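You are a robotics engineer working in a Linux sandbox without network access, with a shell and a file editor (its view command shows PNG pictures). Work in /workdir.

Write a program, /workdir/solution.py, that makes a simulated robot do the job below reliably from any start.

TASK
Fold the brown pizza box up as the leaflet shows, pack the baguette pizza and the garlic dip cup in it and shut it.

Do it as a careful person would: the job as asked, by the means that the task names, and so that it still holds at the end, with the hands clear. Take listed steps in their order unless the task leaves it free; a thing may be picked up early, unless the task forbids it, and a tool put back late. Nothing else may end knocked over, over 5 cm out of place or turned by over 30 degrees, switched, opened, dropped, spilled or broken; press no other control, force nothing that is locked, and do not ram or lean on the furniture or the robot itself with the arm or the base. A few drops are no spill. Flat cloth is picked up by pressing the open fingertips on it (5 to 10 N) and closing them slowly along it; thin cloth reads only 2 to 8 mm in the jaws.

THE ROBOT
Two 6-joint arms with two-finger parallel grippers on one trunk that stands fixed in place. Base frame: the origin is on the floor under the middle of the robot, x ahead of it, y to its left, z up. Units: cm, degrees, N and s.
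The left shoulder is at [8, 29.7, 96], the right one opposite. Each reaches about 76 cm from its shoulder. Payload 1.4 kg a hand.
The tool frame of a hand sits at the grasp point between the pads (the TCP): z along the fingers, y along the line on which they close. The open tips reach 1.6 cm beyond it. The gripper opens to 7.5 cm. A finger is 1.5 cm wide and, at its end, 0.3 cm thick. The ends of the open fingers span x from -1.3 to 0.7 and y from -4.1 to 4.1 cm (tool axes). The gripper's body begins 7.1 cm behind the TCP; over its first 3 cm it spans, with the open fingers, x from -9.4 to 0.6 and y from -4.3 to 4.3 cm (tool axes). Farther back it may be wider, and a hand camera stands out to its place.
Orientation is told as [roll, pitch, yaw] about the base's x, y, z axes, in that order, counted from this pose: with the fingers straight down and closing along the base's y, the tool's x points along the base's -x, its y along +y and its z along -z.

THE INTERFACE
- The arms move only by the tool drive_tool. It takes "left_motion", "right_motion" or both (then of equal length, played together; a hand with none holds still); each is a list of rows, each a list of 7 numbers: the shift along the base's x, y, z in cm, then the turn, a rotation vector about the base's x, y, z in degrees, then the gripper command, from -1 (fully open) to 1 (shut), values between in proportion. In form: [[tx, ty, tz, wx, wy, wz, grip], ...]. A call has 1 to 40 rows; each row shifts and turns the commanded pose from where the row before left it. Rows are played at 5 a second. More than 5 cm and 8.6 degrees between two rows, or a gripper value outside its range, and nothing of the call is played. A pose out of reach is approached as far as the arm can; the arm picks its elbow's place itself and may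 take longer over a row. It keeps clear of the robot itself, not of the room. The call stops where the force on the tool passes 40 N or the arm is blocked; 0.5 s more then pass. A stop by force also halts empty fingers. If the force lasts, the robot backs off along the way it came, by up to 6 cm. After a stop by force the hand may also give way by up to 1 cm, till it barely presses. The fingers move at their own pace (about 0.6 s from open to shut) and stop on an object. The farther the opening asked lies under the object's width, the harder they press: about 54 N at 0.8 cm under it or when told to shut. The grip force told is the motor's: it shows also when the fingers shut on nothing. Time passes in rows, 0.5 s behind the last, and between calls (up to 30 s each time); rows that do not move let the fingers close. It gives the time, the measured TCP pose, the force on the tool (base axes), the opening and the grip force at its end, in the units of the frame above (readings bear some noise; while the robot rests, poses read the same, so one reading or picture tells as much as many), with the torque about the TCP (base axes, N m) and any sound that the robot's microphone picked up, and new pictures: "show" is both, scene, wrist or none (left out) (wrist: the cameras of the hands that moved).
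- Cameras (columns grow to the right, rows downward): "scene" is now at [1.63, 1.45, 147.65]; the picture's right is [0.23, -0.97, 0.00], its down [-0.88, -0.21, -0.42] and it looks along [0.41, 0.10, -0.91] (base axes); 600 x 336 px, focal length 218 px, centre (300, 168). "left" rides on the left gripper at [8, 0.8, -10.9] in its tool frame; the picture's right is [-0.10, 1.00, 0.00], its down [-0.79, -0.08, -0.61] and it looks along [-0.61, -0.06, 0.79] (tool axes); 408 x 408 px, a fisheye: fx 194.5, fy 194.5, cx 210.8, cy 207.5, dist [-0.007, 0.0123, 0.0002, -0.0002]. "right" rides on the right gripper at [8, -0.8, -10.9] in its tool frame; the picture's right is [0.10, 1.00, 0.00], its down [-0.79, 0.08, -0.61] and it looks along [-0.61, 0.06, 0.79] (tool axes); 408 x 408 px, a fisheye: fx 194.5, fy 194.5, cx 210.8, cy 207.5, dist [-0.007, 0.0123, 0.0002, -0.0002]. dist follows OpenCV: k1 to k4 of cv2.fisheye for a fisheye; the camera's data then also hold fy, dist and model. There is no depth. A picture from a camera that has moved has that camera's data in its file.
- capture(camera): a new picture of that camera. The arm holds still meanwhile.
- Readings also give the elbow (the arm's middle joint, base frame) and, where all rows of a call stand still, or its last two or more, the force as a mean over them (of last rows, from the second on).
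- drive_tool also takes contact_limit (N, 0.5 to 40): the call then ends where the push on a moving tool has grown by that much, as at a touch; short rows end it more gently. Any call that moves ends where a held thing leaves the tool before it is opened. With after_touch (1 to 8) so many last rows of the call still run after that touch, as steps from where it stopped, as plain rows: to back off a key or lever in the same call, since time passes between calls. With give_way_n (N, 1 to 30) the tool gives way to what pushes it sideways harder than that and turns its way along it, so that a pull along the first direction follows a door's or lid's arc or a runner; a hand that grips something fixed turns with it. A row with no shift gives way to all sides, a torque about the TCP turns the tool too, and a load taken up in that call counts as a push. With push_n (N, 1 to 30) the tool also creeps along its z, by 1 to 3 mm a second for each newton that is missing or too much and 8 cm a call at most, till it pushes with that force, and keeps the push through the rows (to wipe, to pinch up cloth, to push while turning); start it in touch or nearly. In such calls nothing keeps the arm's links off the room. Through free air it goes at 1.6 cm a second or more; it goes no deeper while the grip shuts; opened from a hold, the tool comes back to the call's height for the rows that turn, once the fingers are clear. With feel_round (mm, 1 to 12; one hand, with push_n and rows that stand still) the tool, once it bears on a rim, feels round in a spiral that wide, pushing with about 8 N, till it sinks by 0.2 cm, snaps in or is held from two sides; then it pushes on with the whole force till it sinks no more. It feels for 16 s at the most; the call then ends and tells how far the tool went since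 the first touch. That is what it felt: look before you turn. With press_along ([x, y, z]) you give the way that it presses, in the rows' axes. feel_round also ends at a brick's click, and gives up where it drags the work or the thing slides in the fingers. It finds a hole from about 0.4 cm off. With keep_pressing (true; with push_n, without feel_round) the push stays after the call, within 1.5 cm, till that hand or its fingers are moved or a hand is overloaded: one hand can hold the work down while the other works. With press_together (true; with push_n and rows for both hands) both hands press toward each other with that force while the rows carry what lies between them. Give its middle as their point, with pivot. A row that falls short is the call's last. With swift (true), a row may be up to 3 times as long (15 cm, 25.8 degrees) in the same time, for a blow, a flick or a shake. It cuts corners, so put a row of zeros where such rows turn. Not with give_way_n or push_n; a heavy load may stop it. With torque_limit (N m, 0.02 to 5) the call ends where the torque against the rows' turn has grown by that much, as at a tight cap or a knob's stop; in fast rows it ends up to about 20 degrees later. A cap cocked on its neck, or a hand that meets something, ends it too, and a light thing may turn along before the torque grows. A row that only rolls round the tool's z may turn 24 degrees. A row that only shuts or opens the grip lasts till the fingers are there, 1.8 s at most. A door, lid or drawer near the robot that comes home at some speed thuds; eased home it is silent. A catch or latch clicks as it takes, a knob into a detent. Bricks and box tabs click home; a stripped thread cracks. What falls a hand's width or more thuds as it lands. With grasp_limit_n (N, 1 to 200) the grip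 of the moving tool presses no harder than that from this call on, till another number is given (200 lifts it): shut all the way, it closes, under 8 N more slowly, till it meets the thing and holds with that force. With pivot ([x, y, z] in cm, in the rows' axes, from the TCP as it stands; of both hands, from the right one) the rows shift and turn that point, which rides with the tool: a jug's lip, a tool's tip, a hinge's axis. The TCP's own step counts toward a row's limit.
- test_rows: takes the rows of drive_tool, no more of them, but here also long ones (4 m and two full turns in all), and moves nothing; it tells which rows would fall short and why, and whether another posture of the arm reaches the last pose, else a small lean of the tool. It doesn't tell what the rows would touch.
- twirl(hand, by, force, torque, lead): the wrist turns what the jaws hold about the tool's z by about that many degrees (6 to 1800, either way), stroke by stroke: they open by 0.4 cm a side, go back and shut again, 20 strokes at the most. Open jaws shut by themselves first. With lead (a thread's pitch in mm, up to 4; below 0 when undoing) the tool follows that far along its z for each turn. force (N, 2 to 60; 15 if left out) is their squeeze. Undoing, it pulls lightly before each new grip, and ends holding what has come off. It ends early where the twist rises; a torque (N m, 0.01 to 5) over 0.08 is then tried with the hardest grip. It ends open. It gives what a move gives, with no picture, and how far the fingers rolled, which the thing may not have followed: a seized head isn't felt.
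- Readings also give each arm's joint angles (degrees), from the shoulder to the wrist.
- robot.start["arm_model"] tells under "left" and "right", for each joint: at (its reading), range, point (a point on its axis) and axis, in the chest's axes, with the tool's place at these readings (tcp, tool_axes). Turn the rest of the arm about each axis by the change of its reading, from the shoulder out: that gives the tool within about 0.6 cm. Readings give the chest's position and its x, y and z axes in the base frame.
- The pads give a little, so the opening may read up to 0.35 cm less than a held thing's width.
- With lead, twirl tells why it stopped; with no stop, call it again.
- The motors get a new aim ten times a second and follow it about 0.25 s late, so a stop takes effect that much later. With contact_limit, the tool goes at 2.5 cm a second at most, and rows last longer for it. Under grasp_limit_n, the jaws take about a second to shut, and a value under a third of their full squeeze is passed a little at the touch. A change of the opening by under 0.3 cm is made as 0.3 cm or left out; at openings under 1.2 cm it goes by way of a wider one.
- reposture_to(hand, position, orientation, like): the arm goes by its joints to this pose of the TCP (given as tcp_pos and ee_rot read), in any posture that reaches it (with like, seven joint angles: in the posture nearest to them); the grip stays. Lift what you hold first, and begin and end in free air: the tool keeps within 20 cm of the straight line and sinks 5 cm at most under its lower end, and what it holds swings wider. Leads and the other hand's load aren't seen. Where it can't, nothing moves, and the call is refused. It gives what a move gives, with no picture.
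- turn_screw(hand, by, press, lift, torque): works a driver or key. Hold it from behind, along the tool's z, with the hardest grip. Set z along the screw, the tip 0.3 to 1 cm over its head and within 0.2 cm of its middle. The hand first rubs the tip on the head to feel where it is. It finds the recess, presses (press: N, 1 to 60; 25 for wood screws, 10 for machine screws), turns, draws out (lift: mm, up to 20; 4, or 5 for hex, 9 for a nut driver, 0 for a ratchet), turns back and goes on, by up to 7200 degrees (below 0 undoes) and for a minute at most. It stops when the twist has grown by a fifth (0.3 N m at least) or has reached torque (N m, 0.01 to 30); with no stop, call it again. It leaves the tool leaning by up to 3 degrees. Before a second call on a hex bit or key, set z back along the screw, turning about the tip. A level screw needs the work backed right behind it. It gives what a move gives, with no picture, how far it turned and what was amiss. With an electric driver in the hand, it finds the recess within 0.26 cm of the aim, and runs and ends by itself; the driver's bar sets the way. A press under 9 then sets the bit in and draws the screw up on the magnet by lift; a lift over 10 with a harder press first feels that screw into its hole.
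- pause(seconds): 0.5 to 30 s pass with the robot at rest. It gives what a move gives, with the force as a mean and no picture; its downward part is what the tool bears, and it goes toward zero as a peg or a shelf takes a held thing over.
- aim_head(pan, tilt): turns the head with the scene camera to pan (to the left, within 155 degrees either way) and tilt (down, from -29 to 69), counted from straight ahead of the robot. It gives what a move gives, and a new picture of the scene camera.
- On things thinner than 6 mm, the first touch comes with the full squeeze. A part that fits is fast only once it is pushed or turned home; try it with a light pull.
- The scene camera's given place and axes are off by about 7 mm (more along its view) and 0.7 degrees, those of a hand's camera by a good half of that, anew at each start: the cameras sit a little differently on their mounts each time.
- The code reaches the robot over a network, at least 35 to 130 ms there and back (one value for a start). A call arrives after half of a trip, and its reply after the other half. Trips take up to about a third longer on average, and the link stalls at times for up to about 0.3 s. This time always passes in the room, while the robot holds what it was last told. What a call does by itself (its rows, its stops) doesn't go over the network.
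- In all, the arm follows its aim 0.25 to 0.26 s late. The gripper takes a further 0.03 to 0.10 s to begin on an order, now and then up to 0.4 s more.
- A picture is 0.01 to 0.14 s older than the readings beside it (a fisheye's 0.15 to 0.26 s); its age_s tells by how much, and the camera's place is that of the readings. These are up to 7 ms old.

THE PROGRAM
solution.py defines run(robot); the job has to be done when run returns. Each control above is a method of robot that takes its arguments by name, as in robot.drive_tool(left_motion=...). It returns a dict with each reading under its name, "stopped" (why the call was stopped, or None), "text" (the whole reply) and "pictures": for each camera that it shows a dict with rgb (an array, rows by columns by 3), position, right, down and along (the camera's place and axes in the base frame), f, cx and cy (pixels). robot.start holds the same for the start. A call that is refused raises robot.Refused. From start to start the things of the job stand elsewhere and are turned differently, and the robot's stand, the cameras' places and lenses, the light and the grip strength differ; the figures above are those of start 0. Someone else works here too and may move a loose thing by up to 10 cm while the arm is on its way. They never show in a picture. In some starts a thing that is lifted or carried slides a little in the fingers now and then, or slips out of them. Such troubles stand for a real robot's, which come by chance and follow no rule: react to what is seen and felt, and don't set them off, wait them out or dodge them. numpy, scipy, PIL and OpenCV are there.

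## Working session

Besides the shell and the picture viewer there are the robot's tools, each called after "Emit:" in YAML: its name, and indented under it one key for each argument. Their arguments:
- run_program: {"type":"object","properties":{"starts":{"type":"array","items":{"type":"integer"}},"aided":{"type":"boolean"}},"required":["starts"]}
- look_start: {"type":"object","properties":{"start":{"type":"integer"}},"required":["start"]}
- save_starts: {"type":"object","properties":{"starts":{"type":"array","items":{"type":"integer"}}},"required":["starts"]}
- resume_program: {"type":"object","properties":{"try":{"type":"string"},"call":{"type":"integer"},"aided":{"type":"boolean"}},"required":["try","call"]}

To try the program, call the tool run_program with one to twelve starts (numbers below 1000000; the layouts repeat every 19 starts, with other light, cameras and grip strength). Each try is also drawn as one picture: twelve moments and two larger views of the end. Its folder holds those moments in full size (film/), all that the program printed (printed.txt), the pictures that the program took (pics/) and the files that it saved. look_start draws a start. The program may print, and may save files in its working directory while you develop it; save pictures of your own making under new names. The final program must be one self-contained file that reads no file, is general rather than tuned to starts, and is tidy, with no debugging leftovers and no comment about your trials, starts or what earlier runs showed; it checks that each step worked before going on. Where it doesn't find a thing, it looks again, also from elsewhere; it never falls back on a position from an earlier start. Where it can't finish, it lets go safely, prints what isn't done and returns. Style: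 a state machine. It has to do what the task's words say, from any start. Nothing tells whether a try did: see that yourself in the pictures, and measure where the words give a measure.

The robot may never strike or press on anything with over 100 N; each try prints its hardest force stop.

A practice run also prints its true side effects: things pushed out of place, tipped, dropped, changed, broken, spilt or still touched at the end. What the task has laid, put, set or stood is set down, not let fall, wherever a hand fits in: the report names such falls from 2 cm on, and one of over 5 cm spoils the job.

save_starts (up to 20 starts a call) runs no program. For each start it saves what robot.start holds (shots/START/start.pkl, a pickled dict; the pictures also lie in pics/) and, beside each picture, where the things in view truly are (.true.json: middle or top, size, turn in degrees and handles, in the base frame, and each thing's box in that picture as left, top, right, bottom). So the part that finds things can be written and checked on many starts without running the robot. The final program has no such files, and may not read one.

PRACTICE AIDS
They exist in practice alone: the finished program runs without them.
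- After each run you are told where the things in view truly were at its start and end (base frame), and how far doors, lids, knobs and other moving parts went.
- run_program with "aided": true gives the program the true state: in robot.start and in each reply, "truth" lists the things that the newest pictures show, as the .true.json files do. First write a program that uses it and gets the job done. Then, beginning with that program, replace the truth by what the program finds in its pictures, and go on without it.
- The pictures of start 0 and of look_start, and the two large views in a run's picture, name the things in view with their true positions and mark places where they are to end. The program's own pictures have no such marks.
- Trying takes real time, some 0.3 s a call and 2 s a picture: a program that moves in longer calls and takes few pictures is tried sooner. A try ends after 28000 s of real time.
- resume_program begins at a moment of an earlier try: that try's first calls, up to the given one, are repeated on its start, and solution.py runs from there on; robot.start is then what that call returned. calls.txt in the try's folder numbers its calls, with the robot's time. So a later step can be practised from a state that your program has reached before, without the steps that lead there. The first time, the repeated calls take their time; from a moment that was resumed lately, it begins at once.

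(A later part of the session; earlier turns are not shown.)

```bash
cd /workdir; cp -r src old/src_076
for k in 55 32; do echo "--- $k"; awk '/=== roll_front/{f=1} /=== crease_lid/{f=0} f' runs/076_start$k/log.txt | grep -v "see .* ok\|felt\|^   R l.*lean -\(19\|20\|21\) .*tip -" | cut -c1-120 | head -58; done
```

```text
--- 55
=== roll_front at #266 t=676 #266 
STROKE #271 t686 from -0 end 60 0.0 15.0 -1.0 1.0 inset 2.01 z -0.01 skew 0.4
  -> #274 top=7 inner=2
STROKE #283 t712 from 10 end 60 0.0 15.0 -1.0 1.0 inset 1.97 z -0.02 skew 0.2
  -> #286 top=11 inner=4
   R l #294 -0 11 4 |  86 88 85 82 tip -2.3 3.4 1.5 lean -20 w 1.5 0.0 F -2 -0 1 c 0
   R l #295 0 11 4 |  86 88 85 82 tip -2.4 3.3 0.3 lean -20 w 0.0 0.0 F -0 4 25 c 0
   R r #296 0 11 4 |  86 88 85 82 tip -4.6 -20.3 6.9 lean 45 w 0.0 0.1 F 1 0 0 c 0
   R r #298 0 11 4 |  86 88 85 82 tip -4.6 -20.2 1.2 lean 45 w 0.0 0.1 F -1 0 1 c 0
   R r #299 -0 12 6 |  86 88 85 82 tip -4.7 -18.1 0.3 lean 45 w 0.0 0.4 F 0 -5 1 c 0
   R r #300 91 24 13 |  85 85 91 91 tip -4.9 -9.5 5.7 lean 46 w 4.69 0.1 F -0 -2 3 c 0
   R r #301 91 47 17 |  85 85 93 93 tip -5.0 -8.6 4.8 lean 38 w 4.7 0.1 F 0 -3 4 c 0
   R r #302 91 77 18 |  87 87 97 97 tip -4.8 -8.3 3.7 lean 27 w 4.42 0.6 F -0 -2 6 c 0
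   R r #303 91 92 25 |  90 90 94 94 tip -4.9 -7.8 2.7 lean 16 w 3.84 1.5 F -0 -1 5 c 0
  #304 ! stopped in row 5 (right hand): the held thing left the tool; the commanded pose is now the measured one
   R r #304 91 98 45 |  90 90 92 92 tip -4.9 -8.3 2.4 lean 6 w 2.56 4.4 F 1 -0 0 c 0
  #305 box moved 0.1 2.1 2.0
   R r #305 88 98 60 |  90 90 90 90 tip -4.8 -8.8 2.3 lean 5 w 1.81 19.3 F -0 0 3 c 0
   R r #306 88 97 60 |  90 90 90 90 tip -4.8 -8.8 2.3 lean 5 w 1.81 15.2 F -1 -0 2 c 0
   R r #307 88 97 61 |  90 90 90 90 tip -4.8 -8.9 2.3 lean 5 w 1.81 19.2 F 0 1 -1 c 0
   R r #308 88 96 62 |  90 90 90 90 tip -4.8 -8.8 2.3 lean 5 w 1.76 28.9 F 0 2 0 c 0
   R r #309 88 96 63 |  90 90 90 90 tip -4.8 -8.8 2.3 lean 5 w 1.76 27.9 F 0 -0 -0 c 0
   R r #310 88 94 65 |  90 90 90 90 tip -4.8 -8.8 2.4 lean 4 w 1.74 40.3 F 0 0 -0 c 0
   R r #311 88 94 66 |  90 90 90 90 tip -4.8 -8.8 2.3 lean 5 w 1.74 25.0 F -1 0 3 c 0
   R r #312 88 93 66 |  90 90 90 90 tip -4.7 -8.7 2.3 lean 4 w 1.74 16.0 F -0 2 11 c 0
  #313 box moved 0.0 -2.1 1.0
   R r #313 52 56 37 |  86 88 85 85 tip -5.7 -10.8 8.4 lean -0 w 7.5 0.1 F 1 -1 0 c 0
roll_front: the inner wall does not roll over
=== roll_front at #320 t=795 #320 
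   R l #326 52 56 37 |  86 88 85 85 tip -2.1 3.7 1.8 lean -20 w 0.0 0.0 F 1 0 1 c 0
   R l #327 52 56 37 |  86 88 85 85 tip -2.3 3.9 0.2 lean -19 w 0.0 0.1 F -1 2 22 c 0
   R r #328 52 56 37 |  86 88 85 85 tip -4.9 -13.5 8.2 lean 45 w 6.01 0.1 F 0 -0 0 c 0
   R r #330 52 56 37 |  86 88 85 85 tip -4.8 -12.9 4.3 lean 46 w 6.01 0.2 F 0 0 0 c 0
   R r #331 61 60 37 |  86 87 85 86 tip -5.0 -9.8 4.2 lean 45 w 6.01 0.0 F 0 -1 1 c 0
   R r #332 91 54 37 |  85 86 94 92 tip -5.1 -7.6 5.2 lean 46 w 6.03 2.0 F 1 -7 2 c 0
   R r #333 87 81 56 |  88 88 89 89 tip -5.4 -7.9 1.7 lean 12 w 3.7 1.1 F 1 -1 2 c 0
   R r #334 89 90 71 |  89 89 90 90 tip -5.5 -8.7 1.3 lean 1 w 2.06 15.8 F 3 -0 2 c 0
   R r #335 89 87 74 |  89 89 90 90 tip -5.3 -8.8 1.3 lean 1 w 1.97 17.1 F -2 -0 0 c 0
   R r #336 89 87 75 |  89 89 90 90 tip -5.3 -8.8 1.3 lean 1 w 1.97 14.8 F -0 -2 1 c 0
   R r #337 89 78 89 |  88 89 90 90 tip -5.4 -9.0 1.3 lean 1 w 1.64 19.0 F -2 -3 -3 c 0
   R r #338 90 71 110 |  88 89 90 90 tip -5.4 -9.3 1.3 lean 1 w 0.87 28.6 F 0 -2 -4 c 0
   R r #339 90 70 108 |  88 89 90 90 tip -5.0 -9.2 1.2 lean 1 w 1.37 0.0 F -1 -0 1 c 0
   R r #340 90 71 109 |  88 89 90 90 tip -5.0 -9.3 1.0 lean 0 w 0.9 17.0 F 0 -0 8 c 0
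   R l #341 90 71 109 |  88 89 90 90 tip -2.5 3.8 6.4 lean -20 w 0.0 0.0 F -0 -0 -1 c 0
  RIDGE (0, 25) 7
  hold: no free way for the left hand
  RIDGE (0, 31) 7
  hold: no free way for the left hand
  RIDGE (0.35, 31) 7
  hold: no free way for the left hand
  RIDGE (-0.35, 31) 7
  hold: no free way for the left hand
  RIDGE (0, 34) 7
  hold: no free way for the left hand
  RIDGE (0.7, 31) 7
  hold: no free way for the left hand
  RIDGE (-0.7, 31) 7
  hold: no free way for the left hand
--- 32
=== roll_front at #264 t=696 #264 
STROKE #269 t706 from -0 end 60 0.0 15.0 -1.0 1.0 inset 2.47 z -0.14 skew 0.0
  -> #272 top=8
STROKE #281 t732 from 11 end 60 0.0 15.0 -1.0 1.0 inset 2.82 z -0.15 skew 0.0
  -> #284 inner=2 top=13
   R l #292 0 13 2 |  87 89 83 85 tip -3.0 3.8 1.4 lean -20 w 1.5 0.0 F -3 -1 1 c 0
   R l #293 0 13 2 |  87 89 83 85 tip -3.4 3.7 0.0 lean -20 w 0.0 0.1 F -1 1 24 c 0
   R r #294 0 13 2 |  87 89 83 85 tip -5.4 -20.3 7.1 lean 45 w 0.0 31.5 F -1 -0 0 c 0
   R r #296 0 13 2 |  87 89 83 85 tip -5.4 -20.2 1.5 lean 45 w 0.0 31.3 F -0 -0 0 c 0
   R r #297 -0 14 3 |  87 89 83 85 tip -5.7 -18.1 0.5 lean 45 w 0.0 31.4 F -1 -7 3 c 0
   R r #298 91 29 10 |  85 88 91 90 tip -5.8 -9.4 5.7 lean 46 w 4.69 0.0 F 1 -4 3 c 0
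   R r #299 91 52 14 |  85 88 93 91 tip -5.8 -8.5 4.9 lean 38 w 4.69 0.7 F 0 -3 4 c 0
   R r #300 90 88 14 |  89 89 95 90 tip -5.7 -8.2 3.4 lean 27 w 4.42 1.7 F 1 0 4 c 0
   R r #301 90 96 28 |  90 90 92 90 tip -5.9 -7.7 2.4 lean 12 w 3.84 1.5 F 1 -1 4 c 0
  #302 ! stopped in row 5 (right hand): the held thing left the tool; the commanded pose is now the measured one
   R r #302 90 98 54 |  90 90 90 90 tip -5.9 -8.5 2.1 lean 3 w 2.28 4.6 F 0 0 -0 c 0
  #303 box moved 0.1 2.0 1.0
   R r #303 88 97 61 |  90 90 90 90 tip -5.5 -8.8 2.1 lean 4 w 1.9 16.5 F 0 1 2 c 0
   R r #304 88 97 61 |  90 90 90 90 tip -5.5 -8.8 2.1 lean 4 w 1.9 16.1 F -1 1 2 c 0
   R r #305 88 96 62 |  90 90 90 90 tip -5.6 -8.9 2.3 lean 4 w 1.87 21.0 F -1 -0 -1 c 0
   R r #306 88 95 63 |  90 90 90 90 tip -5.6 -8.9 2.3 lean 4 w 1.84 26.2 F -0 0 0 c 0
   R r #307 88 94 65 |  90 90 90 90 tip -5.6 -8.9 2.3 lean 4 w 1.84 31.7 F -1 -1 0 c 0
   R r #308 88 93 67 |  90 90 90 90 tip -5.6 -8.9 2.3 lean 4 w 1.8 42.8 F -1 -0 0 c 0
   R r #309 88 92 68 |  90 90 90 90 tip -5.6 -8.8 2.3 lean 4 w 1.77 32.4 F -1 -1 1 c 0
   R r #310 88 91 69 |  90 90 90 90 tip -5.6 -8.8 2.1 lean 4 w 1.8 17.1 F -2 0 10 c 0
  #311 box moved 0.1 -2.5 2.0
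   R r #311 52 56 39 |  87 89 85 86 tip -6.5 -10.1 8.4 lean -1 w 7.48 0.1 F 0 -0 -1 c 0
roll_front: the inner wall does not roll over
=== roll_front at #318 t=819 #318 
   R l #324 52 56 39 |  87 89 85 86 tip -3.0 3.7 1.7 lean -20 w 0.0 0.1 F 1 0 0 c 0
   R l #325 52 56 39 |  87 89 85 86 tip -3.3 3.8 0.1 lean -19 w 0.0 0.0 F -2 3 24 c 0
   R r #326 52 56 39 |  87 89 85 86 tip -5.5 -13.4 7.8 lean 45 w 5.98 0.1 F 1 0 -0 c 0
   R r #328 52 56 39 |  87 89 85 86 tip -5.6 -12.5 4.2 lean 46 w 5.98 0.2 F 2 -1 -0 c 0
   R r #329 61 59 39 |  87 88 86 87 tip -5.5 -9.7 4.2 lean 46 w 5.98 0.1 F -0 -1 0 c 0
   R r #330 91 55 39 |  86 88 93 90 tip -5.5 -7.7 5.1 lean 46 w 6.02 1.4 F 0 -9 3 c 0
   R r #331 87 80 57 |  88 88 89 89 tip -6.3 -8.0 1.7 lean 13 w 3.74 1.0 F 2 -1 2 c 0
   R r #332 89 90 71 |  89 89 90 90 tip -6.3 -8.7 1.2 lean 1 w 2.11 15.2 F -2 -8 2 c 0
   R r #333 89 85 78 |  89 89 90 90 tip -6.2 -8.7 1.3 lean 1 w 1.97 15.7 F 2 0 3 c 0
   R r #334 89 84 80 |  89 89 90 90 tip -6.1 -8.9 1.3 lean 1 w 1.94 13.9 F -1 -2 1 c 0
   R r #335 90 73 96 |  89 89 90 90 tip -6.2 -9.0 1.3 lean 1 w 1.5 18.8 F 1 1 -2 c 0
   R r #336 90 70 110 |  88 89 90 90 tip -6.2 -9.4 1.3 lean 0 w 0.88 26.1 F 0 -0 -2 c 0
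   R r #337 90 70 108 |  88 89 90 90 tip -5.6 -9.1 1.5 lean 0 w 1.39 0.3 F 1 -1 0 c 0
   R r #338 90 71 109 |  88 89 90 90 tip -6.0 -9.2 0.5 lean 0 w 0.88 15.3 F -0 1 6 c 0
   R l #339 90 71 109 |  88 89 90 90 tip -3.3 3.8 6.3 lean -20 w 0.0 0.0 F -1 1 -1 c 0
  RIDGE (0, 25) 7
  hold: no free way for the left hand
  RIDGE (0, 31) 7
  hold: no free way for the left hand
  RIDGE (0.35, 31) 7
  hold: no free way for the left hand
  RIDGE (-0.35, 31) 7
  hold: no free way for the left hand
  RIDGE (0, 34) 7
  hold: no free way for the left hand
  RIDGE (0.7, 31) 7
  hold: no free way for the left hand
  RIDGE (-0.7, 31) 7
  hold: no free way for the left hand
```

```bash
cd /workdir && wc -l src/*.py && cat mk.sh r.py S L
```

```text
    70 src/a_head.py
   234 src/b_arm.py
   139 src/c_box.py
   359 src/d_sight.py
   116 src/e_bench.py
   245 src/f_moves.py
   109 src/g_fold.py
    63 src/h_ears.py
    90 src/i_front.py
   109 src/j_lid.py
    51 src/k_food.py
   107 src/l_layout.py
   306 src/m_work.py
   276 src/n_folder.py
   132 src/p_job.py
  2406 total
#!/bin/sh
cat src/*.py devkit.py "$@" > solution.py && python3 -c "import solution"
VERBOSE=False
def run(robot):
    go(robot,'done')
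#!/usr/bin/env python3
import sys,glob,re,os
run=sys.argv[1] if len(sys.argv)>1 else sorted(os.listdir('runs'))[-1][:3]
for d in sorted(glob.glob(f'runs/{run}_*'),key=lambda s:int(s.split('start')[1])):
    L=open(d+'/log.txt').read().split('\n'); out=[]; sliding=False; n=0; e=0
    for l in L:
        if l.startswith('SLIDE'): sliding=True
        if l.startswith('  slid '): sliding=False
        n+=l.startswith('STROKE'); e+=l.startswith('EAR')
        if l.startswith('==='):
            sliding=False
            if n: out.append(f'{n}s'); n=0
        elif re.match(r'[a-z_]+: ',l) or l.startswith(('CRASH','Not done')): out.append('\n    '+l[:230])
        elif l.startswith('END'): out.append('\n    '+re.sub(r' (side|fear|bear|front|top|inner)\S*','',l))
        elif 'box moved' in l and not sliding:
            v=[abs(float(x)) for x in l.split()[3:]]
            if max(v[:2])>1.5 or v[2]>5: out.append('['+l.strip()+']')
        elif ' ! ' in l and 'heard: click' not in l and 'held thing' not in l: out.append('['+l.strip()[:60]+']')
    print(d[5:],' '.join(out))
#!/bin/sh
date; for f in $(ls -d runs/$(ls runs | tail -1 | cut -c1-3)_*); do echo "== $f"; cut -c1-${W:-150} $f/log.txt | tail -${1:-70}; done
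```

```bash
cd /workdir && cat src/m_work.py
```

```text
# ---------------------------------------------------------------- working by sight

def slanted(azimuth, slant):
    return np.array([sin(slant) * cos(azimuth), sin(slant) * sin(azimuth), -cos(slant)])


class Worker:
    """The skills that the steps of the job share: looking, holding, sliding the box and carrying food."""

    def __init__(self, robot):
        self.body, self.scene = Body(robot), Scene()
        self.sight, self.mover = Sight(self.body, self.scene), Mover(self.body, self.scene)
        self.holding = {}

    # Looking

    def look(self, camera):
        shot = self.sight.shoot(camera)
        return shot if self.sight.observe(shot) else None

    def view(self, hands, target, distance, sights, yaws=range(-90, 91, 30)):
        """Takes a hand to where it sees the target along one of the sights, each given with its cost."""
        options = [Option(hand, view, cost + self.mover.way(hand, view.pose) / 60 + abs(yaw - np.mean(yaws)) / 400)
                   for sight, cost in sights for yaw in yaws for view in [Viewpoint(target, distance, sight, yaw)]
                   for hand in hands if hand not in self.mover.busy and view.pose[2, 3] > self.scene.table + 5]
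        option = self.mover.choose(options, self.scene.obstacles() + [0, 0, 0, 1.5])
        if option:
            self.mover.travel(option.hand, option.move.pose, OPEN)
        return option

    def inspect(self, *names, within=2., hands=HANDS):
        """Measures folds, from other places too if one picture leaves them in doubt."""
        used = []
        for _ in range(2 + len(names)):
            name = max(names, key=self.sight.spread)
            if self.sight.spread(name) < within:
                return
            target = place(self.scene.box @ panel_frames(self.scene.angles)[name], SCATTER[name].mean(0))
            sights = [-Z] + [slanted(azimuth, slant) for azimuth in range(0, 360, 45) for slant in (20, 40)]
            marks = np.array([self.sight.telling(target - 23 * sight, name) for sight in sights])
            costs = 1 - marks / marks.max() + [sum(np.linalg.norm(sight - s) < .4 for n, s in used if n == name) / 2 for sight in sights]
            option = self.view(hands, target, 23, list(zip(sights, costs)))
            if option is None:
                break
            used.append((name, option.move.pose[:3, :3] @ turn(Y, -10)[:, 2]))
            self.look(option.hand)
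        if max(map(self.sight.spread, names)) > 2 * within:
            self.sight.may_bend(20, **{name: 1})
            raise Setback('cannot see how the %s stands' % name)

    def approach(self, option):
        """Goes to hover over the box and takes its bearings from there; tells whether the box is still in its place."""
        before, hand, goal = self.scene.box, option.hand, option.move.hover()
        self.mover.make_way(option)
        self.mover.travel(hand, goal.pose, goal.width)
        if not self.look(hand) and not self.look('scene'):
            raise Setback('the box is not where it was')
        shift, spin = apart(before, self.scene.box)
        return shift < 1.5 and spin < 4

    def spot_food(self, shot):
        """Notes the food that a picture of the whole bench shows in a new place."""
        scene, eye = self.scene, self.sight.camera(shot)[:3, 3]
        for name in set(FOOD) - (scene.packed & set(scene.food)):
            known = scene.food.get(name)
            pose = find_food(self.sight, shot, name, scene.table + CARD * (name in scene.packed))
            if pose is None or known is not None and behind(shot.hiding, eye, place(pose, FOOD[name].balls[:, :3]), 1.5).any():
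                continue
            if known is None or cdist(Layout.spine(name, known), Layout.spine(name, pose)).min(1).max() > 2:
                scene.food[name] = pose

    def find_closely(self, name):
        """Measures a food from above with a hand's camera."""
        for attempt in range(3):
            if attempt or name not in self.scene.food:
                self.scene.food.pop(name, None)
                for hand in HANDS:
                    self.mover.park(hand)
                self.body.aim_head(*HEAD_VIEWS[attempt])
                self.spot_food(self.sight.shoot('scene'))
            if name in self.scene.food:
                spot = self.scene.food[name][:3, 3]
                sights = [(-Z, 0)] + [(slanted(azimuth, slant), slant / 80) for azimuth in range(-90, 91, 45) for slant in (20, 40)]
                option = self.view(HANDS, spot, 25, sights)
                if option and self.see_food(option.hand, name) is not None:
                    return self.scene.food[name]
        raise Setback('the %s is not in sight' % name)

    def see_food(self, hand, name, held=False):
        """Looks for a food round its last known pose."""
        scene, shot = self.scene, self.sight.shoot(hand)
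        self.sight.observe(shot, span=0)
        near = scene.food[name]
        inside = abs((inverse(scene.box) @ near)[:2, 3]).max() < 9
        pose = find_food(self.sight, shot, name, near[2, 3] if held else scene.table + CARD * inside, near)
        if pose is not None:
            ray = unit(pose[:3, 3] - self.sight.camera(shot)[:3, 3])
            away = unit(ray * [1, 1, 0])
            farther = (pose - near)[:3, 3] @ away
            if abs(farther) < 2:  # a flat view tells the distance badly
                pose[:3, 3] -= farther * max(1 - (ray[2] / .6) ** 2, 0) * away
            scene.food[name] = pose
        return pose

    # Holding the box

    def own_side(self, hand):
        """The ways from the box to this hand's end of it and to its shoulder."""
        box = self.scene.box
        return [(1 if hand == 'left' else -1) * box[:3, 1], unit((SHOULDER[hand] - box[:3, 3]) * [1, 1, 0])]

    def plan_hold(self, hand, spots, force, avoid, least, leans=(20, 35), without=()):
        """A way to hold the box down at one of the spots that keeps off the spheres `avoid`."""
        presses = [(Press(self.scene.box, R, spot, force), cost + .1 * k)
                   for k, spot in enumerate(spots) for R, cost in free_axes(self.own_side(hand), leans)]
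        options = [Option(hand, press, cost + max(3 - room, 0) / 2) for press, cost in presses
                   for room in [gap(taken_by(hand, press.landing()[-1]), avoid)] if room > .8]
        return self.mover.choose(options, self.scene.obstacles(without), least=least)

    def hold(self, option):
        """Puts a hand on the box; tells whether the box was still in its place for that."""
        hand, press = option.hand, option.move
        if not self.approach(option):
            return False
        press.box, self.holding[hand] = self.scene.box, press
        self.mover.busy.add(hand)
        self.body.move(hand, press.hover(), press.landing()[0], speed=2.5)
        if not self.body.move(hand, *press.landing()[1:], speed=.7, wait=1):
            raise Setback('the %s hand cannot hold the box down' % hand)
        if self.body.pose(hand)[2, 3] < press.goal().pose[2, 3] - 1.5:
            raise Setback('the %s hand has slipped off the box' % hand)
        return True

    def set_up(self, planner):
        """Plans a move with a hold, puts the one hand on the box and the other over its place; gives the move's option."""
        for _ in range(4):
            option, hold = self.planned(planner)
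            if self.hold(hold) and self.approach(option):
                return option
            self.let_go()
        raise Setback('the box does not stay in its place')

    def let_go(self, hands=HANDS):
        for hand in filter(self.holding.get, hands):
            self.body.move(hand, *self.holding.pop(hand).leaving())
            self.mover.busy.discard(hand)

    # Placing the box

    def plan_slide(self, station):
        scene = self.scene
        aboard = np.vstack([scene.box_balls(), scene.food_balls(scene.loose())])
        spots = [(u, v) for u in (0, 3, -3, 5.5, -5.5) for v in (4, 0, -3, -5.5, 6)] if scene.packed else [(0, 4), (0, 0), (3, 4), (-3, 4)]
        slides = [(Slide(scene.box, station, (u, v), yaw, roll, spread), abs(roll) / 60 + abs(v - 4) / 30 + abs(u) / 15 + (OPEN - spread) / 5)
                  for u, v in spots for yaw in range(-120, 121, 30) for roll in (0, 15, -15, 30) for spread in (OPEN, 3.5)]
        options = [Option(hand, slide, cost) for slide, cost in slides if gap(hand_at(slide.goal(0)), aboard) > .4 for hand in HANDS]
        return self.mover.choose(options, np.vstack([scene.food_balls(scene.packed), scene.clutter]))

    @staticmethod
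    def near_enough(box, station, slack=1.):
        shift, spin = apart(box, station)
        return shift < 1.2 * slack and spin < 3.5 * slack

    def slide(self, station):
        """Draws the box to a station, after taking the food out of its way."""
        for _ in range(4):
            shift, spin = apart(self.scene.box, station)
            self.clear(station)
            if self.near_enough(self.scene.box, station):
                return
            option = self.plan_slide(station) or self.plan_slide(between(self.scene.box, station, .5))
            if option is None:
                raise Setback('cannot slide the box')
            hand, slide = option.hand, option.move
            if not self.approach(option):
                continue
            slide.start = self.scene.box @ slide.grip
            self.body.move(hand, slide.landing()[0], speed=2.5)
            if self.body.move(hand, *slide.landing()[1:], speed=.7, wait=1):
                self.body.move(hand, *slide.drawing(), speed=1, spin=2, wait=2)
            self.body.move(hand, *slide.leaving(), wait=1)
            self.sight.box_may_move(1 + shift / 10, 2 + spin / 5, slide.box_at(1))
            if not self.look('scene') and not self.look(hand):
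                raise Setback('lost sight of the box')
            self.look(hand)

    def stations(self, count=180):
        """Places for the box, the nearest to its present one first."""
        here = self.scene.box
        return Layout(self.scene).stations(np.r_[here[:2, 3], atan(here[1, 0], here[0, 0])], count)

    def tend_bench(self):
        """Makes room again if somebody has moved the box or the food."""
        self.spot_food(self.sight.shoot('scene'))
        layout = Layout(self.scene)
        if layout.in_the_way(self.scene.box, 1.5) or layout.borne(self.scene.box) < -.5:
            for station in self.stations()[:1]:
                self.slide(station)

    def station_for(self, planner, least, count):
        """One of the `count` nearest places at which the planner finds a move with that ease."""
        here = self.scene.box
        try:
            for self.scene.box in self.stations(count)[::count // 60]:
                if not self.near_enough(here, self.scene.box, 1.4) and planner(least):
                    return self.scene.box
            return None
        finally:
            self.scene.box = here

    def planned(self, planner):
        """The planner's choice; if the arms cannot do it here, the box is first slid to where they can."""
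        self.tend_bench()
        for _ in range(3):
            plan = planner(0.)
            if plan:
                return plan
            station = self.station_for(planner, .35, 180)
            station = self.station_for(planner, .05, 600) if station is None else station
            if station is None:
                break
            self.slide(station)
        raise Setback('the arms cannot reach for the next move')

    # Carrying food

    def clear(self, station):
        """Sets aside the food that is in the way of the work at this station."""
        for _ in range(4):
            for name in Layout(self.scene).in_the_way(station):
                self.find_closely(name)
            moves = Layout(self.scene).clearing(station)[1]
            if not moves:
                return
            self.bring(*moves[0])

    def plan_carry(self, name, places):
        """The best way to take a food to one of the places, each given with its cost."""
        scene, start = self.scene, self.scene.food[name]
        snug = np.vstack([scene.box_balls(), scene.food_balls([name])])
        ends = [(end, cost + apart(start, end)[1] / 400) for pose, cost in places[:12] + places[12::len(places) // 12 + 1]
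                for yaw in range(0, 360, 180 if name == 'baguette' else 30) for end in [pose @ frame(turn(Z, yaw), 0 * Z)]]
        options = [Option(hand, Carry(name, start, end, grasp), cost + extra) for hand in HANDS for grasp, cost in grasps(name)
                   if self.mover.ease(hand, [Goal(start @ grasp, OPEN)], scene.clutter, 0, snug) > 0 for end, extra in ends]
        return self.mover.choose(options, scene.clutter, snug)

    def bring(self, name, places):
        """Carries a food to one of the places or, if no one grip does for that, nearer."""
        option = self.plan_carry(name, places) or self.plan_carry(name, Layout(self.scene).nearer(name))
        if option is None:
            raise Setback('no way to carry the ' + name)
        self.mover.make_way(option)
        self.pick(option.hand, name, option.move)
        self.put(option.hand, name, option.move)

    def pick(self, hand, name, carry):
        self.mover.travel(hand, carry.hover().pose, OPEN)
        seen = self.see_food(hand, name)
        if seen is None or apart(carry.start, seen)[0] > 2 or apart(carry.start, seen)[1] > 12:
            raise Setback('the %s has been moved' % name)
        carry.start = seen
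        self.body.move(hand, carry.hover(), carry.at(seen, OPEN, 2.5))
        if not self.body.move(hand, carry.taking(), speed=.8, wait=1):
            raise Setback('the fingers do not get round the ' + name)
        self.body.move(hand, Goal(width=carry.food.grip), wait=9, grasp_limit_n=5)
        self.check_held(hand, name)

    def put(self, hand, name, carry):
        scene, body, grasp, squeeze = self.scene, self.body, carry.grasp, self.body.squeeze(hand)
        del scene.food[name]
        for end in (carry.end, carry.end, carry.end, carry.start, carry.start):  # at worst, back to where it lay
            carry = Carry(name, body.pose(hand) @ inverse(carry.grasp), end, carry.grasp)
            arrived = body.move(hand, *carry.carrying(scene.obstacles()), speed=1.5, spin=6, wait=2)
            self.check_held(hand, name)
            if body.squeeze(hand) < .6 * squeeze:  # it has slid down, and must not be pressed on to the floor
                carry.grasp = lifted(grasp, 1.2)
            if arrived:
                break
        scene.food[name] = held = body.pose(hand) @ inverse(carry.grasp)
        seen = self.see_food(hand, name, held=True)  # it may have slid along the fingers
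        if seen is not None and apart(held, seen)[0] < 4:
            carry.grasp = inverse(seen) @ body.pose(hand)
        body.move(hand, carry.at(carry.end, lift=held[2, 3] - carry.end[2, 3]), carry.setting(), speed=.8, wait=2)
        body.move(hand, *carry.leaving(), wait=1)
        scene.food[name] = carry.end
        self.see_food(hand, name)

    def check_held(self, hand, name):
        if self.body.squeeze(hand) < 1.2 or self.body.width(hand) > FOOD[name].width + .3:
            self.body.move(hand, Goal(width=OPEN), wait=4)
            raise Setback('the %s is not in the fingers' % name)

    # Leaving off

    def withdraw(self):
        """Lifts both hands off the work and takes them out of the way."""
        self.let_go()
        for hand in HANDS:
            pose = self.body.pose(hand)
            if pose[2, 3] < self.scene.table + 10:
                self.body.move(hand, Goal(lifted(pose, self.scene.table + 10 - pose[2, 3])), wait=2)
        for hand in HANDS * 2:  # one may be in the other's way at first
            with suppress(Setback):
                self.mover.park(hand)
```

```bash
cd /workdir && cat src/n_folder.py
```

```text
# ---------------------------------------------------------------- the steps of the folding

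ROLLS = (0, -15, 15, -28, 28)


class Folder(Worker):
    """Plans and carries out each kind of fold."""

    def __init__(self, robot):
        super().__init__(robot)
        self.misses = Counter()  # strokes that left their flap as it was
        self.front_raised = False

    def bend_of(self, name):
        return sum(self.scene.angles[panel] for panel in FLAPS[name].panels)

    def plan_stroke(self, name, goal, least):
        flap, bend = FLAPS[name], self.bend_of(name)
        needed = .6 if bend > 65 and goal < 100 else 1
        rolls = ROLLS[:1] if bend < 4.5 and len(flap.panels) == 1 else ROLLS  # only a level fingertip catches a flat edge
        strokes = [(Stroke(self.scene.box, flap, bend, goal, along, roll, flip, needed * effort), 3 * (1 - effort) + abs(roll) / 70 + abs(along) / 25)
                   for flip in (1, -1) for roll in rolls for along in (0, -flap.spread, flap.spread) for effort in (1, .92)]
        options = [Option(hand, stroke, cost + self.mover.way(hand, stroke.hover().pose) / 150 + .4 * self.misses[name, hand, stroke.choices[:3]])
                   for stroke, cost in strokes for hand in HANDS]
        return self.mover.choose(options, self.scene.obstacles(flap.panels + (EARS if name.startswith('side') else ())), least=least)

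    def stroke(self, name, goal):
        """One stroke towards the overbend `goal`; gives the bend that it aimed at."""
        flap, body = FLAPS[name], self.body
        option = self.planned(lambda least: self.plan_stroke(name, goal, least))
        if not self.approach(option):
            return 0
        hand, stroke = option.hand, Stroke(self.scene.box, flap, option.move.bend, goal, *option.move.choices)
        body.move(hand, stroke.hover(), stroke.landing()[0], speed=2.5)
        down = body.move(hand, *stroke.landing()[1:], speed=.6, wait=1)
        stroke.anchor(body.pose(hand), body.width(hand))
        if down and body.move(hand, *stroke.taking(), speed=.6, wait=4, grasp_limit_n=8):
            if stroke.bend < 30 and body.squeeze(hand) > 4:
                stroke.feel(body.pose(hand), body.width(hand))
            body.move(hand, *stroke.bending(), speed=1.3, spin=3.5, wait=25 if stroke.end > 135 else 3, grasp_limit_n=stroke.squeeze)
        body.move(hand, *stroke.leaving(), wait=1)
        self.sight.box_may_move(.3, 1)
        self.sight.expect(max(stroke.gain() / 2, 5), **{flap.panels[-1]: stroke.bend + .8 * stroke.gain()})
        for ear in EARS if name.startswith('side') and stroke.end > 100 else ():
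            self.sight.may_bend(3 * (ear[-1] == name[-1]), **{ear: 1})
        self.inspect(flap.panels[-1], hands=[hand])
        self.misses[name, hand, stroke.choices[:3]] += self.bend_of(name) < stroke.bend + .3 * stroke.gain()
        return stroke.end

    def crease(self, name, wanted, goal):
        """Strokes a flap until it stays bent by `wanted`; `goal` is the overbend that should do it."""
        for _ in range(14):
            self.inspect(FLAPS[name].panels[-1])
            before = self.bend_of(name)
            if before >= wanted:
                return
            if self.stroke(name, goal) >= goal and self.bend_of(name) > min(before + 2, wanted - 8):
                goal = min(goal + (wanted + 2 - self.bend_of(name)) / .58, 168)
        raise Setback('the %s does not stay bent' % name)

    def straighten(self, side):
        """Brings a side upright again that the work on its ears has pushed out."""
        for least in (84, 81, 79):
            self.inspect(side)
            if self.bend_of(side) < least:
                self.stroke(side, 92)

    # The ears

    def plan_ear(self, ear, end, least):
        scene, hand = self.scene, 'left' if ear[0] == 'b' else 'right'
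        side, (away, home) = 'side' + ear[-1], self.own_side(hand)
        out = (1 if ear[-1] == '+' else -1) * scene.box[:3, 0]
        axes = [(R, cost + .3 * (R[:, 2] @ away > -.1)) for R, cost in free_axes([away, unit(away + out), out, home], (10, 20, 30))]
        room = scene.obstacles((ear, side)), scene.box_balls(set(PANELS) - {side}), least
        first = self.mover.choose([Option(hand, sweep, cost + 2 * sweep.tipping())
                                   for R, cost in axes for sweep in [EarSweep(scene, ear, 85, R, R)]], *room)
        if first is None:
            return None
        R0 = first.move.R0
        turns = [np.degrees(Rotation.from_matrix(R @ R0.T).magnitude()) for R, _ in axes]
        whole = self.mover.choose([Option(hand, sweep, cost / 2 + by / 200 + sweep.touch(end)[3] / 3)
                                   for (R, cost), by in zip(axes, turns) if by < 110 for sweep in [EarSweep(scene, ear, end, R0, R)]], *room)
        spots = [(0, v if hand == 'right' else -v, CARD) for v in (4, 7)]
        hold = whole and self.plan_hold(other(hand), spots, -20 * Z, swept(whole), least)
        return hold and (whole, hold)

    def sweep_ear(self, ear, wanted, end):
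        scene, body, sight, side = self.scene, self.body, self.sight, 'side' + ear[-1]
        for _ in range(5):
            self.inspect(ear, side, within=3)
            if scene.angles[ear] >= wanted:
                return
            if scene.angles[side] < 72:
                self.straighten(side)
            hand, planned, _ = self.set_up(lambda least: self.plan_ear(ear, end, least))
            sweep = EarSweep(scene, ear, end, planned.R0, planned.R1)
            if body.move(hand, *sweep.starting(), speed=1.2):
                body.move(hand, *sweep.ending(), speed=1.2, wait=10)
            body.move(hand, *sweep.leaving(), wait=1)
            sight.box_may_move(.3, 1.5)
            sight.may_bend(5, **{side: 1})
            sight.expect(28, **{ear: 58})
            self.let_go()
            self.inspect(ear, side, within=3)
            if scene.angles[ear] > 50:
                end = min(end + (wanted + 4 - scene.angles[ear]) / .58, 172)
        raise Setback('an ear does not stay in')

    # The front wall

    def plan_ridge(self, avoid, least, shift=0., force=30.):
        """A press of the left hand on the front wall's top that keeps off the spheres `avoid`."""
        u, v = self.scene.box[:3, :2].T
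        options = [Option('left', RidgePress(self.scene.box, R, along, shift, force), 2 * cost + (1 + R[:, 0] @ v))
                   for along in (7, 5) for R, cost in free_axes([v, unit(v + u)], (10, 20, 30)) if R[:, 0] @ v < -.7]
        return self.mover.choose(options, np.vstack([self.scene.obstacles(FRONT), avoid]), least=least)

    def plan_roll(self, least):
        scene = self.scene
        for u in (-5, -3):
            roll = self.mover.choose([Option('right', Roll(scene, u, roll), abs(roll + 20) / 70) for roll in (0, -15, -22, -28)],
                                     scene.obstacles(FRONT), least=least)
            hold = roll and self.plan_hold('left', [(u / 2, 4, CARD), (u / 2, 7, CARD)], -26 * Z - 4 * scene.box[:3, 1], swept(roll), least)
            if hold and self.plan_ridge(taken_by('right', roll.move.pinching()) + [0, 0, 0, 1.8], least):
                return roll, hold
        return None

    def roll_over(self):
        """Raises the front wall and turns the inner wall down; the right hand is left holding the two together."""
        body = self.body
        hand, roll, _ = self.set_up(self.plan_roll)
        roll.box, self.front_raised = self.scene.box, True
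        body.move(hand, roll.hover(), roll.landing()[0])
        body.move(hand, *roll.landing()[1:], speed=.7, wait=2)
        body.move(hand, *roll.raising(), speed=1, spin=3, wait=1)
        over, stalls = roll.over, 0
        while over < 140 and stalls < 5:
            goals = [roll.turning(o, min(o / 10, 8) + 3.5 * stalls) for o in np.linspace(over, over + 22, 3)[1:]]
            body.move(hand, *goals, speed=.8, spin=3, wait=2, grasp_limit_n=20)
            over, before = roll.turned(body.pose(hand), body.width(hand)), over
            stalls += over < before + 5
        if over > 115:
            self.pinch_wall(hand, roll)
        self.holding[hand] = roll
        self.mover.busy.add(hand)
        self.sight.box_may_move(.4, 1.5)
        if not .5 < body.width(hand) < 1.5:
            self.let_go([hand])
            raise Setback('the inner wall does not roll over')
        self.let_go(['left'])
        self.sight.expect(1.5, **{'front': 89.5, 'top': 78, 'inner': 102, 'fear+': 90, 'fear-': 90, 'side+': 89, 'side-': 89})

    def pinch_wall(self, hand, roll):
        """Shuts the jaws on the two walls: hard if the tabs scrape along the floor, but in the end so lightly that they can sink."""
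        body = self.body
        body.move(hand, roll.turning(158, 4), roll.turning(172, 0), roll.pinching(opening=.5), speed=.8, spin=3, wait=2)
        for squeeze in (14, 22, 30, 36, 42):
            body.move(hand, roll.pinching(-4 * (squeeze > 20)), wait=6, grasp_limit_n=squeeze)
            if body.width(hand) < 1.15:
                break
        if body.squeeze(hand) > 17:
            body.move(hand, roll.pinching(opening=.4), wait=3)
        body.move(hand, roll.pinching(8), wait=6, grasp_limit_n=14)

    def press_tabs(self):
        """Presses on the wall's top until both tabs have clicked into their slots."""
        for shift, force in ((0, 25), (0, 31), (.35, 31), (-.35, 31), (0, 34), (.7, 31), (-.7, 31)):
            press = self.body.clicks < 2 and self.plan_ridge(NOTHING, -.5, shift, force)
            if press:
                with suppress(Setback):
                    if self.hold(press):
                        self.body.pause(1 if self.body.clicks > 1 else 6)
                self.let_go(['left'])
        if self.body.clicks < 2:
            raise Setback('the tabs do not click')

    def find_front(self):
        """Measures the front wall after it has been let go unlocked."""
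        self.sight.expect(22, front=45, inner=55)
        self.sight.expect(2, top=35)
        for ear in FRONT[3:]:
            self.sight.may_bend(6, **{ear: 1})
        self.inspect('front', 'inner', within=4)

    # The back wall

    def plan_lid(self, least):
        scene, lift = self.scene, None
        obstacles = scene.obstacles(LID)
        if scene.opened() < LidPush.LOWEST:
            lift = self.mover.choose([Option('left', LidLift(scene, top, roll, flip), abs(roll) / 100 + (80 - top) / 30)
                                      for top in (80, 70, 60) for roll in (*ROLLS, 38, -38) for flip in (1, -1)], obstacles, least=least)
            if lift is None:
                return None
        push = self.mover.choose([Option('left', LidPush(scene, 106, u, rolls, 1), cost + abs(u) / 20)
                                  for u in (0, 3, -3) for rolls, cost in LidPush.ROLLS], obstacles, least=least)
        hold = push and self.plan_hold('right', [(0, -2, CARD), (3, -2, CARD), (0, -4, CARD), (3, -4.5, CARD)], -20 * Z,
                                       np.vstack([scene.lid_balls(90, 100, 110), swept(lift or push), swept(push)]), least, (20, 35, 45))
        return hold and self.plan_shut(least) and (lift or push, hold)

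    def lift_lid(self):
        """Bends the back wall and the lid up past upright; they then stay raised at a slant."""
        scene, body, sight = self.scene, self.body, self.sight
        for _ in range(5):
            hand, move, _ = self.set_up(self.plan_lid)
            move.box = scene.box
            if isinstance(move, LidLift):
                body.move(hand, move.hover(), move.goal(0, 4.), speed=1.5, wait=1)
                body.move(hand, move.goal(0, 0.), wait=6, grasp_limit_n=20)
                body.move(hand, *move.lifting(), spin=5, wait=8)
                body.move(hand, *move.lowering(), spin=5, wait=1)
                body.move(hand, *move.leaving())
                sight.expect(3, back=14, lid=5)
            else:
                body.move(hand, *move.pushing(), spin=5, wait=15)
                body.move(hand, *move.leaving(38), speed=3, wait=1)
                sight.expect(3, back=28, lid=7)
            sight.box_may_move(.3, 1.5)
            sight.may_bend(8, back=1, lid=.2)
            sight.may_bend(3, flap=1)
            self.let_go()
            self.inspect('back', 'lid', within=3)
            if isinstance(move, LidPush) and scene.opened() > LidShut.LOWEST:
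                return
        raise Setback('the lid does not stay up')

    # Shutting

    def plan_shut(self, least):
        scene = self.scene
        for u in (3.5, -3.5):
            shut = self.mover.choose([Option('left', LidShut(scene, u, rolls, 1), cost) for rolls, cost in LidPush.ROLLS],
                                     np.vstack([scene.food_balls(), scene.clutter]), least=least)
            hold = shut and self.plan_hold('right', [(-2.1 * u, -9., 4.65)], -12 * Z,
                                           np.vstack([scene.lid_balls(130, 145, 160), swept(shut)]), least, (40, 50, 58), FRONT)
            if hold:
                return shut, hold
        return None

    def shut_lid(self):
        body = self.body
        hand, shut, _ = self.set_up(self.plan_shut)
        shut.box = self.scene.box
        body.move(hand, *shut.pushing(), spin=5, wait=3)
        body.move(hand, *shut.reaching(), speed=1, spin=4, wait=1, grasp_limit_n=12)
        body.move(hand, *shut.bending(), speed=1, spin=4, wait=2)
        body.move(hand, *shut.entering(), speed=1, spin=4, wait=2)
        self.let_go()
        body.move(hand, *shut.closing(), speed=.6, spin=4, wait=45)
        body.move(hand, shut.pressing(0), shut.pressing(0, 1.5), speed=.4)
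        body.move(hand, shut.pressing(0, 6), wait=1)
        self.sight.box_may_move(.7, 3)
        self.sight.expect(2, back=89, lid=90, flap=86)
        self.sight.may_bend(20, lid=1, back=.2)

    # Packing

    def inside(self, name):
        """Tells whether the food lies on the box's floor, clear of the walls."""
        spine = place(inverse(self.scene.box), np.c_[Layout.spine(name, self.scene.food[name]), np.zeros(5)])
        return abs(spine[:, :2] - [0, .2]).max() + FOOD[name].width / 2 < 8.3

    def berths(self, name):
        """Places in the box for a food, each with its cost. The baguette has most room aslant, off the middle."""
        if name == 'baguette':
            spots = [(*(side * np.clip(room, 0, 3) * [1 if yaw > 90 else -1, 1]), yaw, .8 * max(-room.min(), 0))
                     for yaw in (0, 22, 45, 68, 90, 112, 135, 158) for side in (1, -1)
                     for room in [4.4 - 4.9 * abs(np.array([cos(yaw), sin(yaw)]))]]
        else:
            taken = place(inverse(self.scene.box), np.c_[Layout.spine('baguette', self.scene.food['baguette']), np.zeros(5)])
            spots = [(u, v, 0, max(7.8 - room, 0) / 3 + np.hypot(u, v) / 20) for u in np.linspace(-4.3, 4.3, 5) for v in np.linspace(-4.3, 4.3, 5)
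                     for room in [cdist([(u, v + .4)], taken[:, :2]).min()] if room > 6.1]
        return [(self.scene.box @ frame(turn(Z, yaw), [u, v + .4, CARD]), cost) for u, v, yaw, cost in sorted(spots, key=lambda spot: spot[3])]
```

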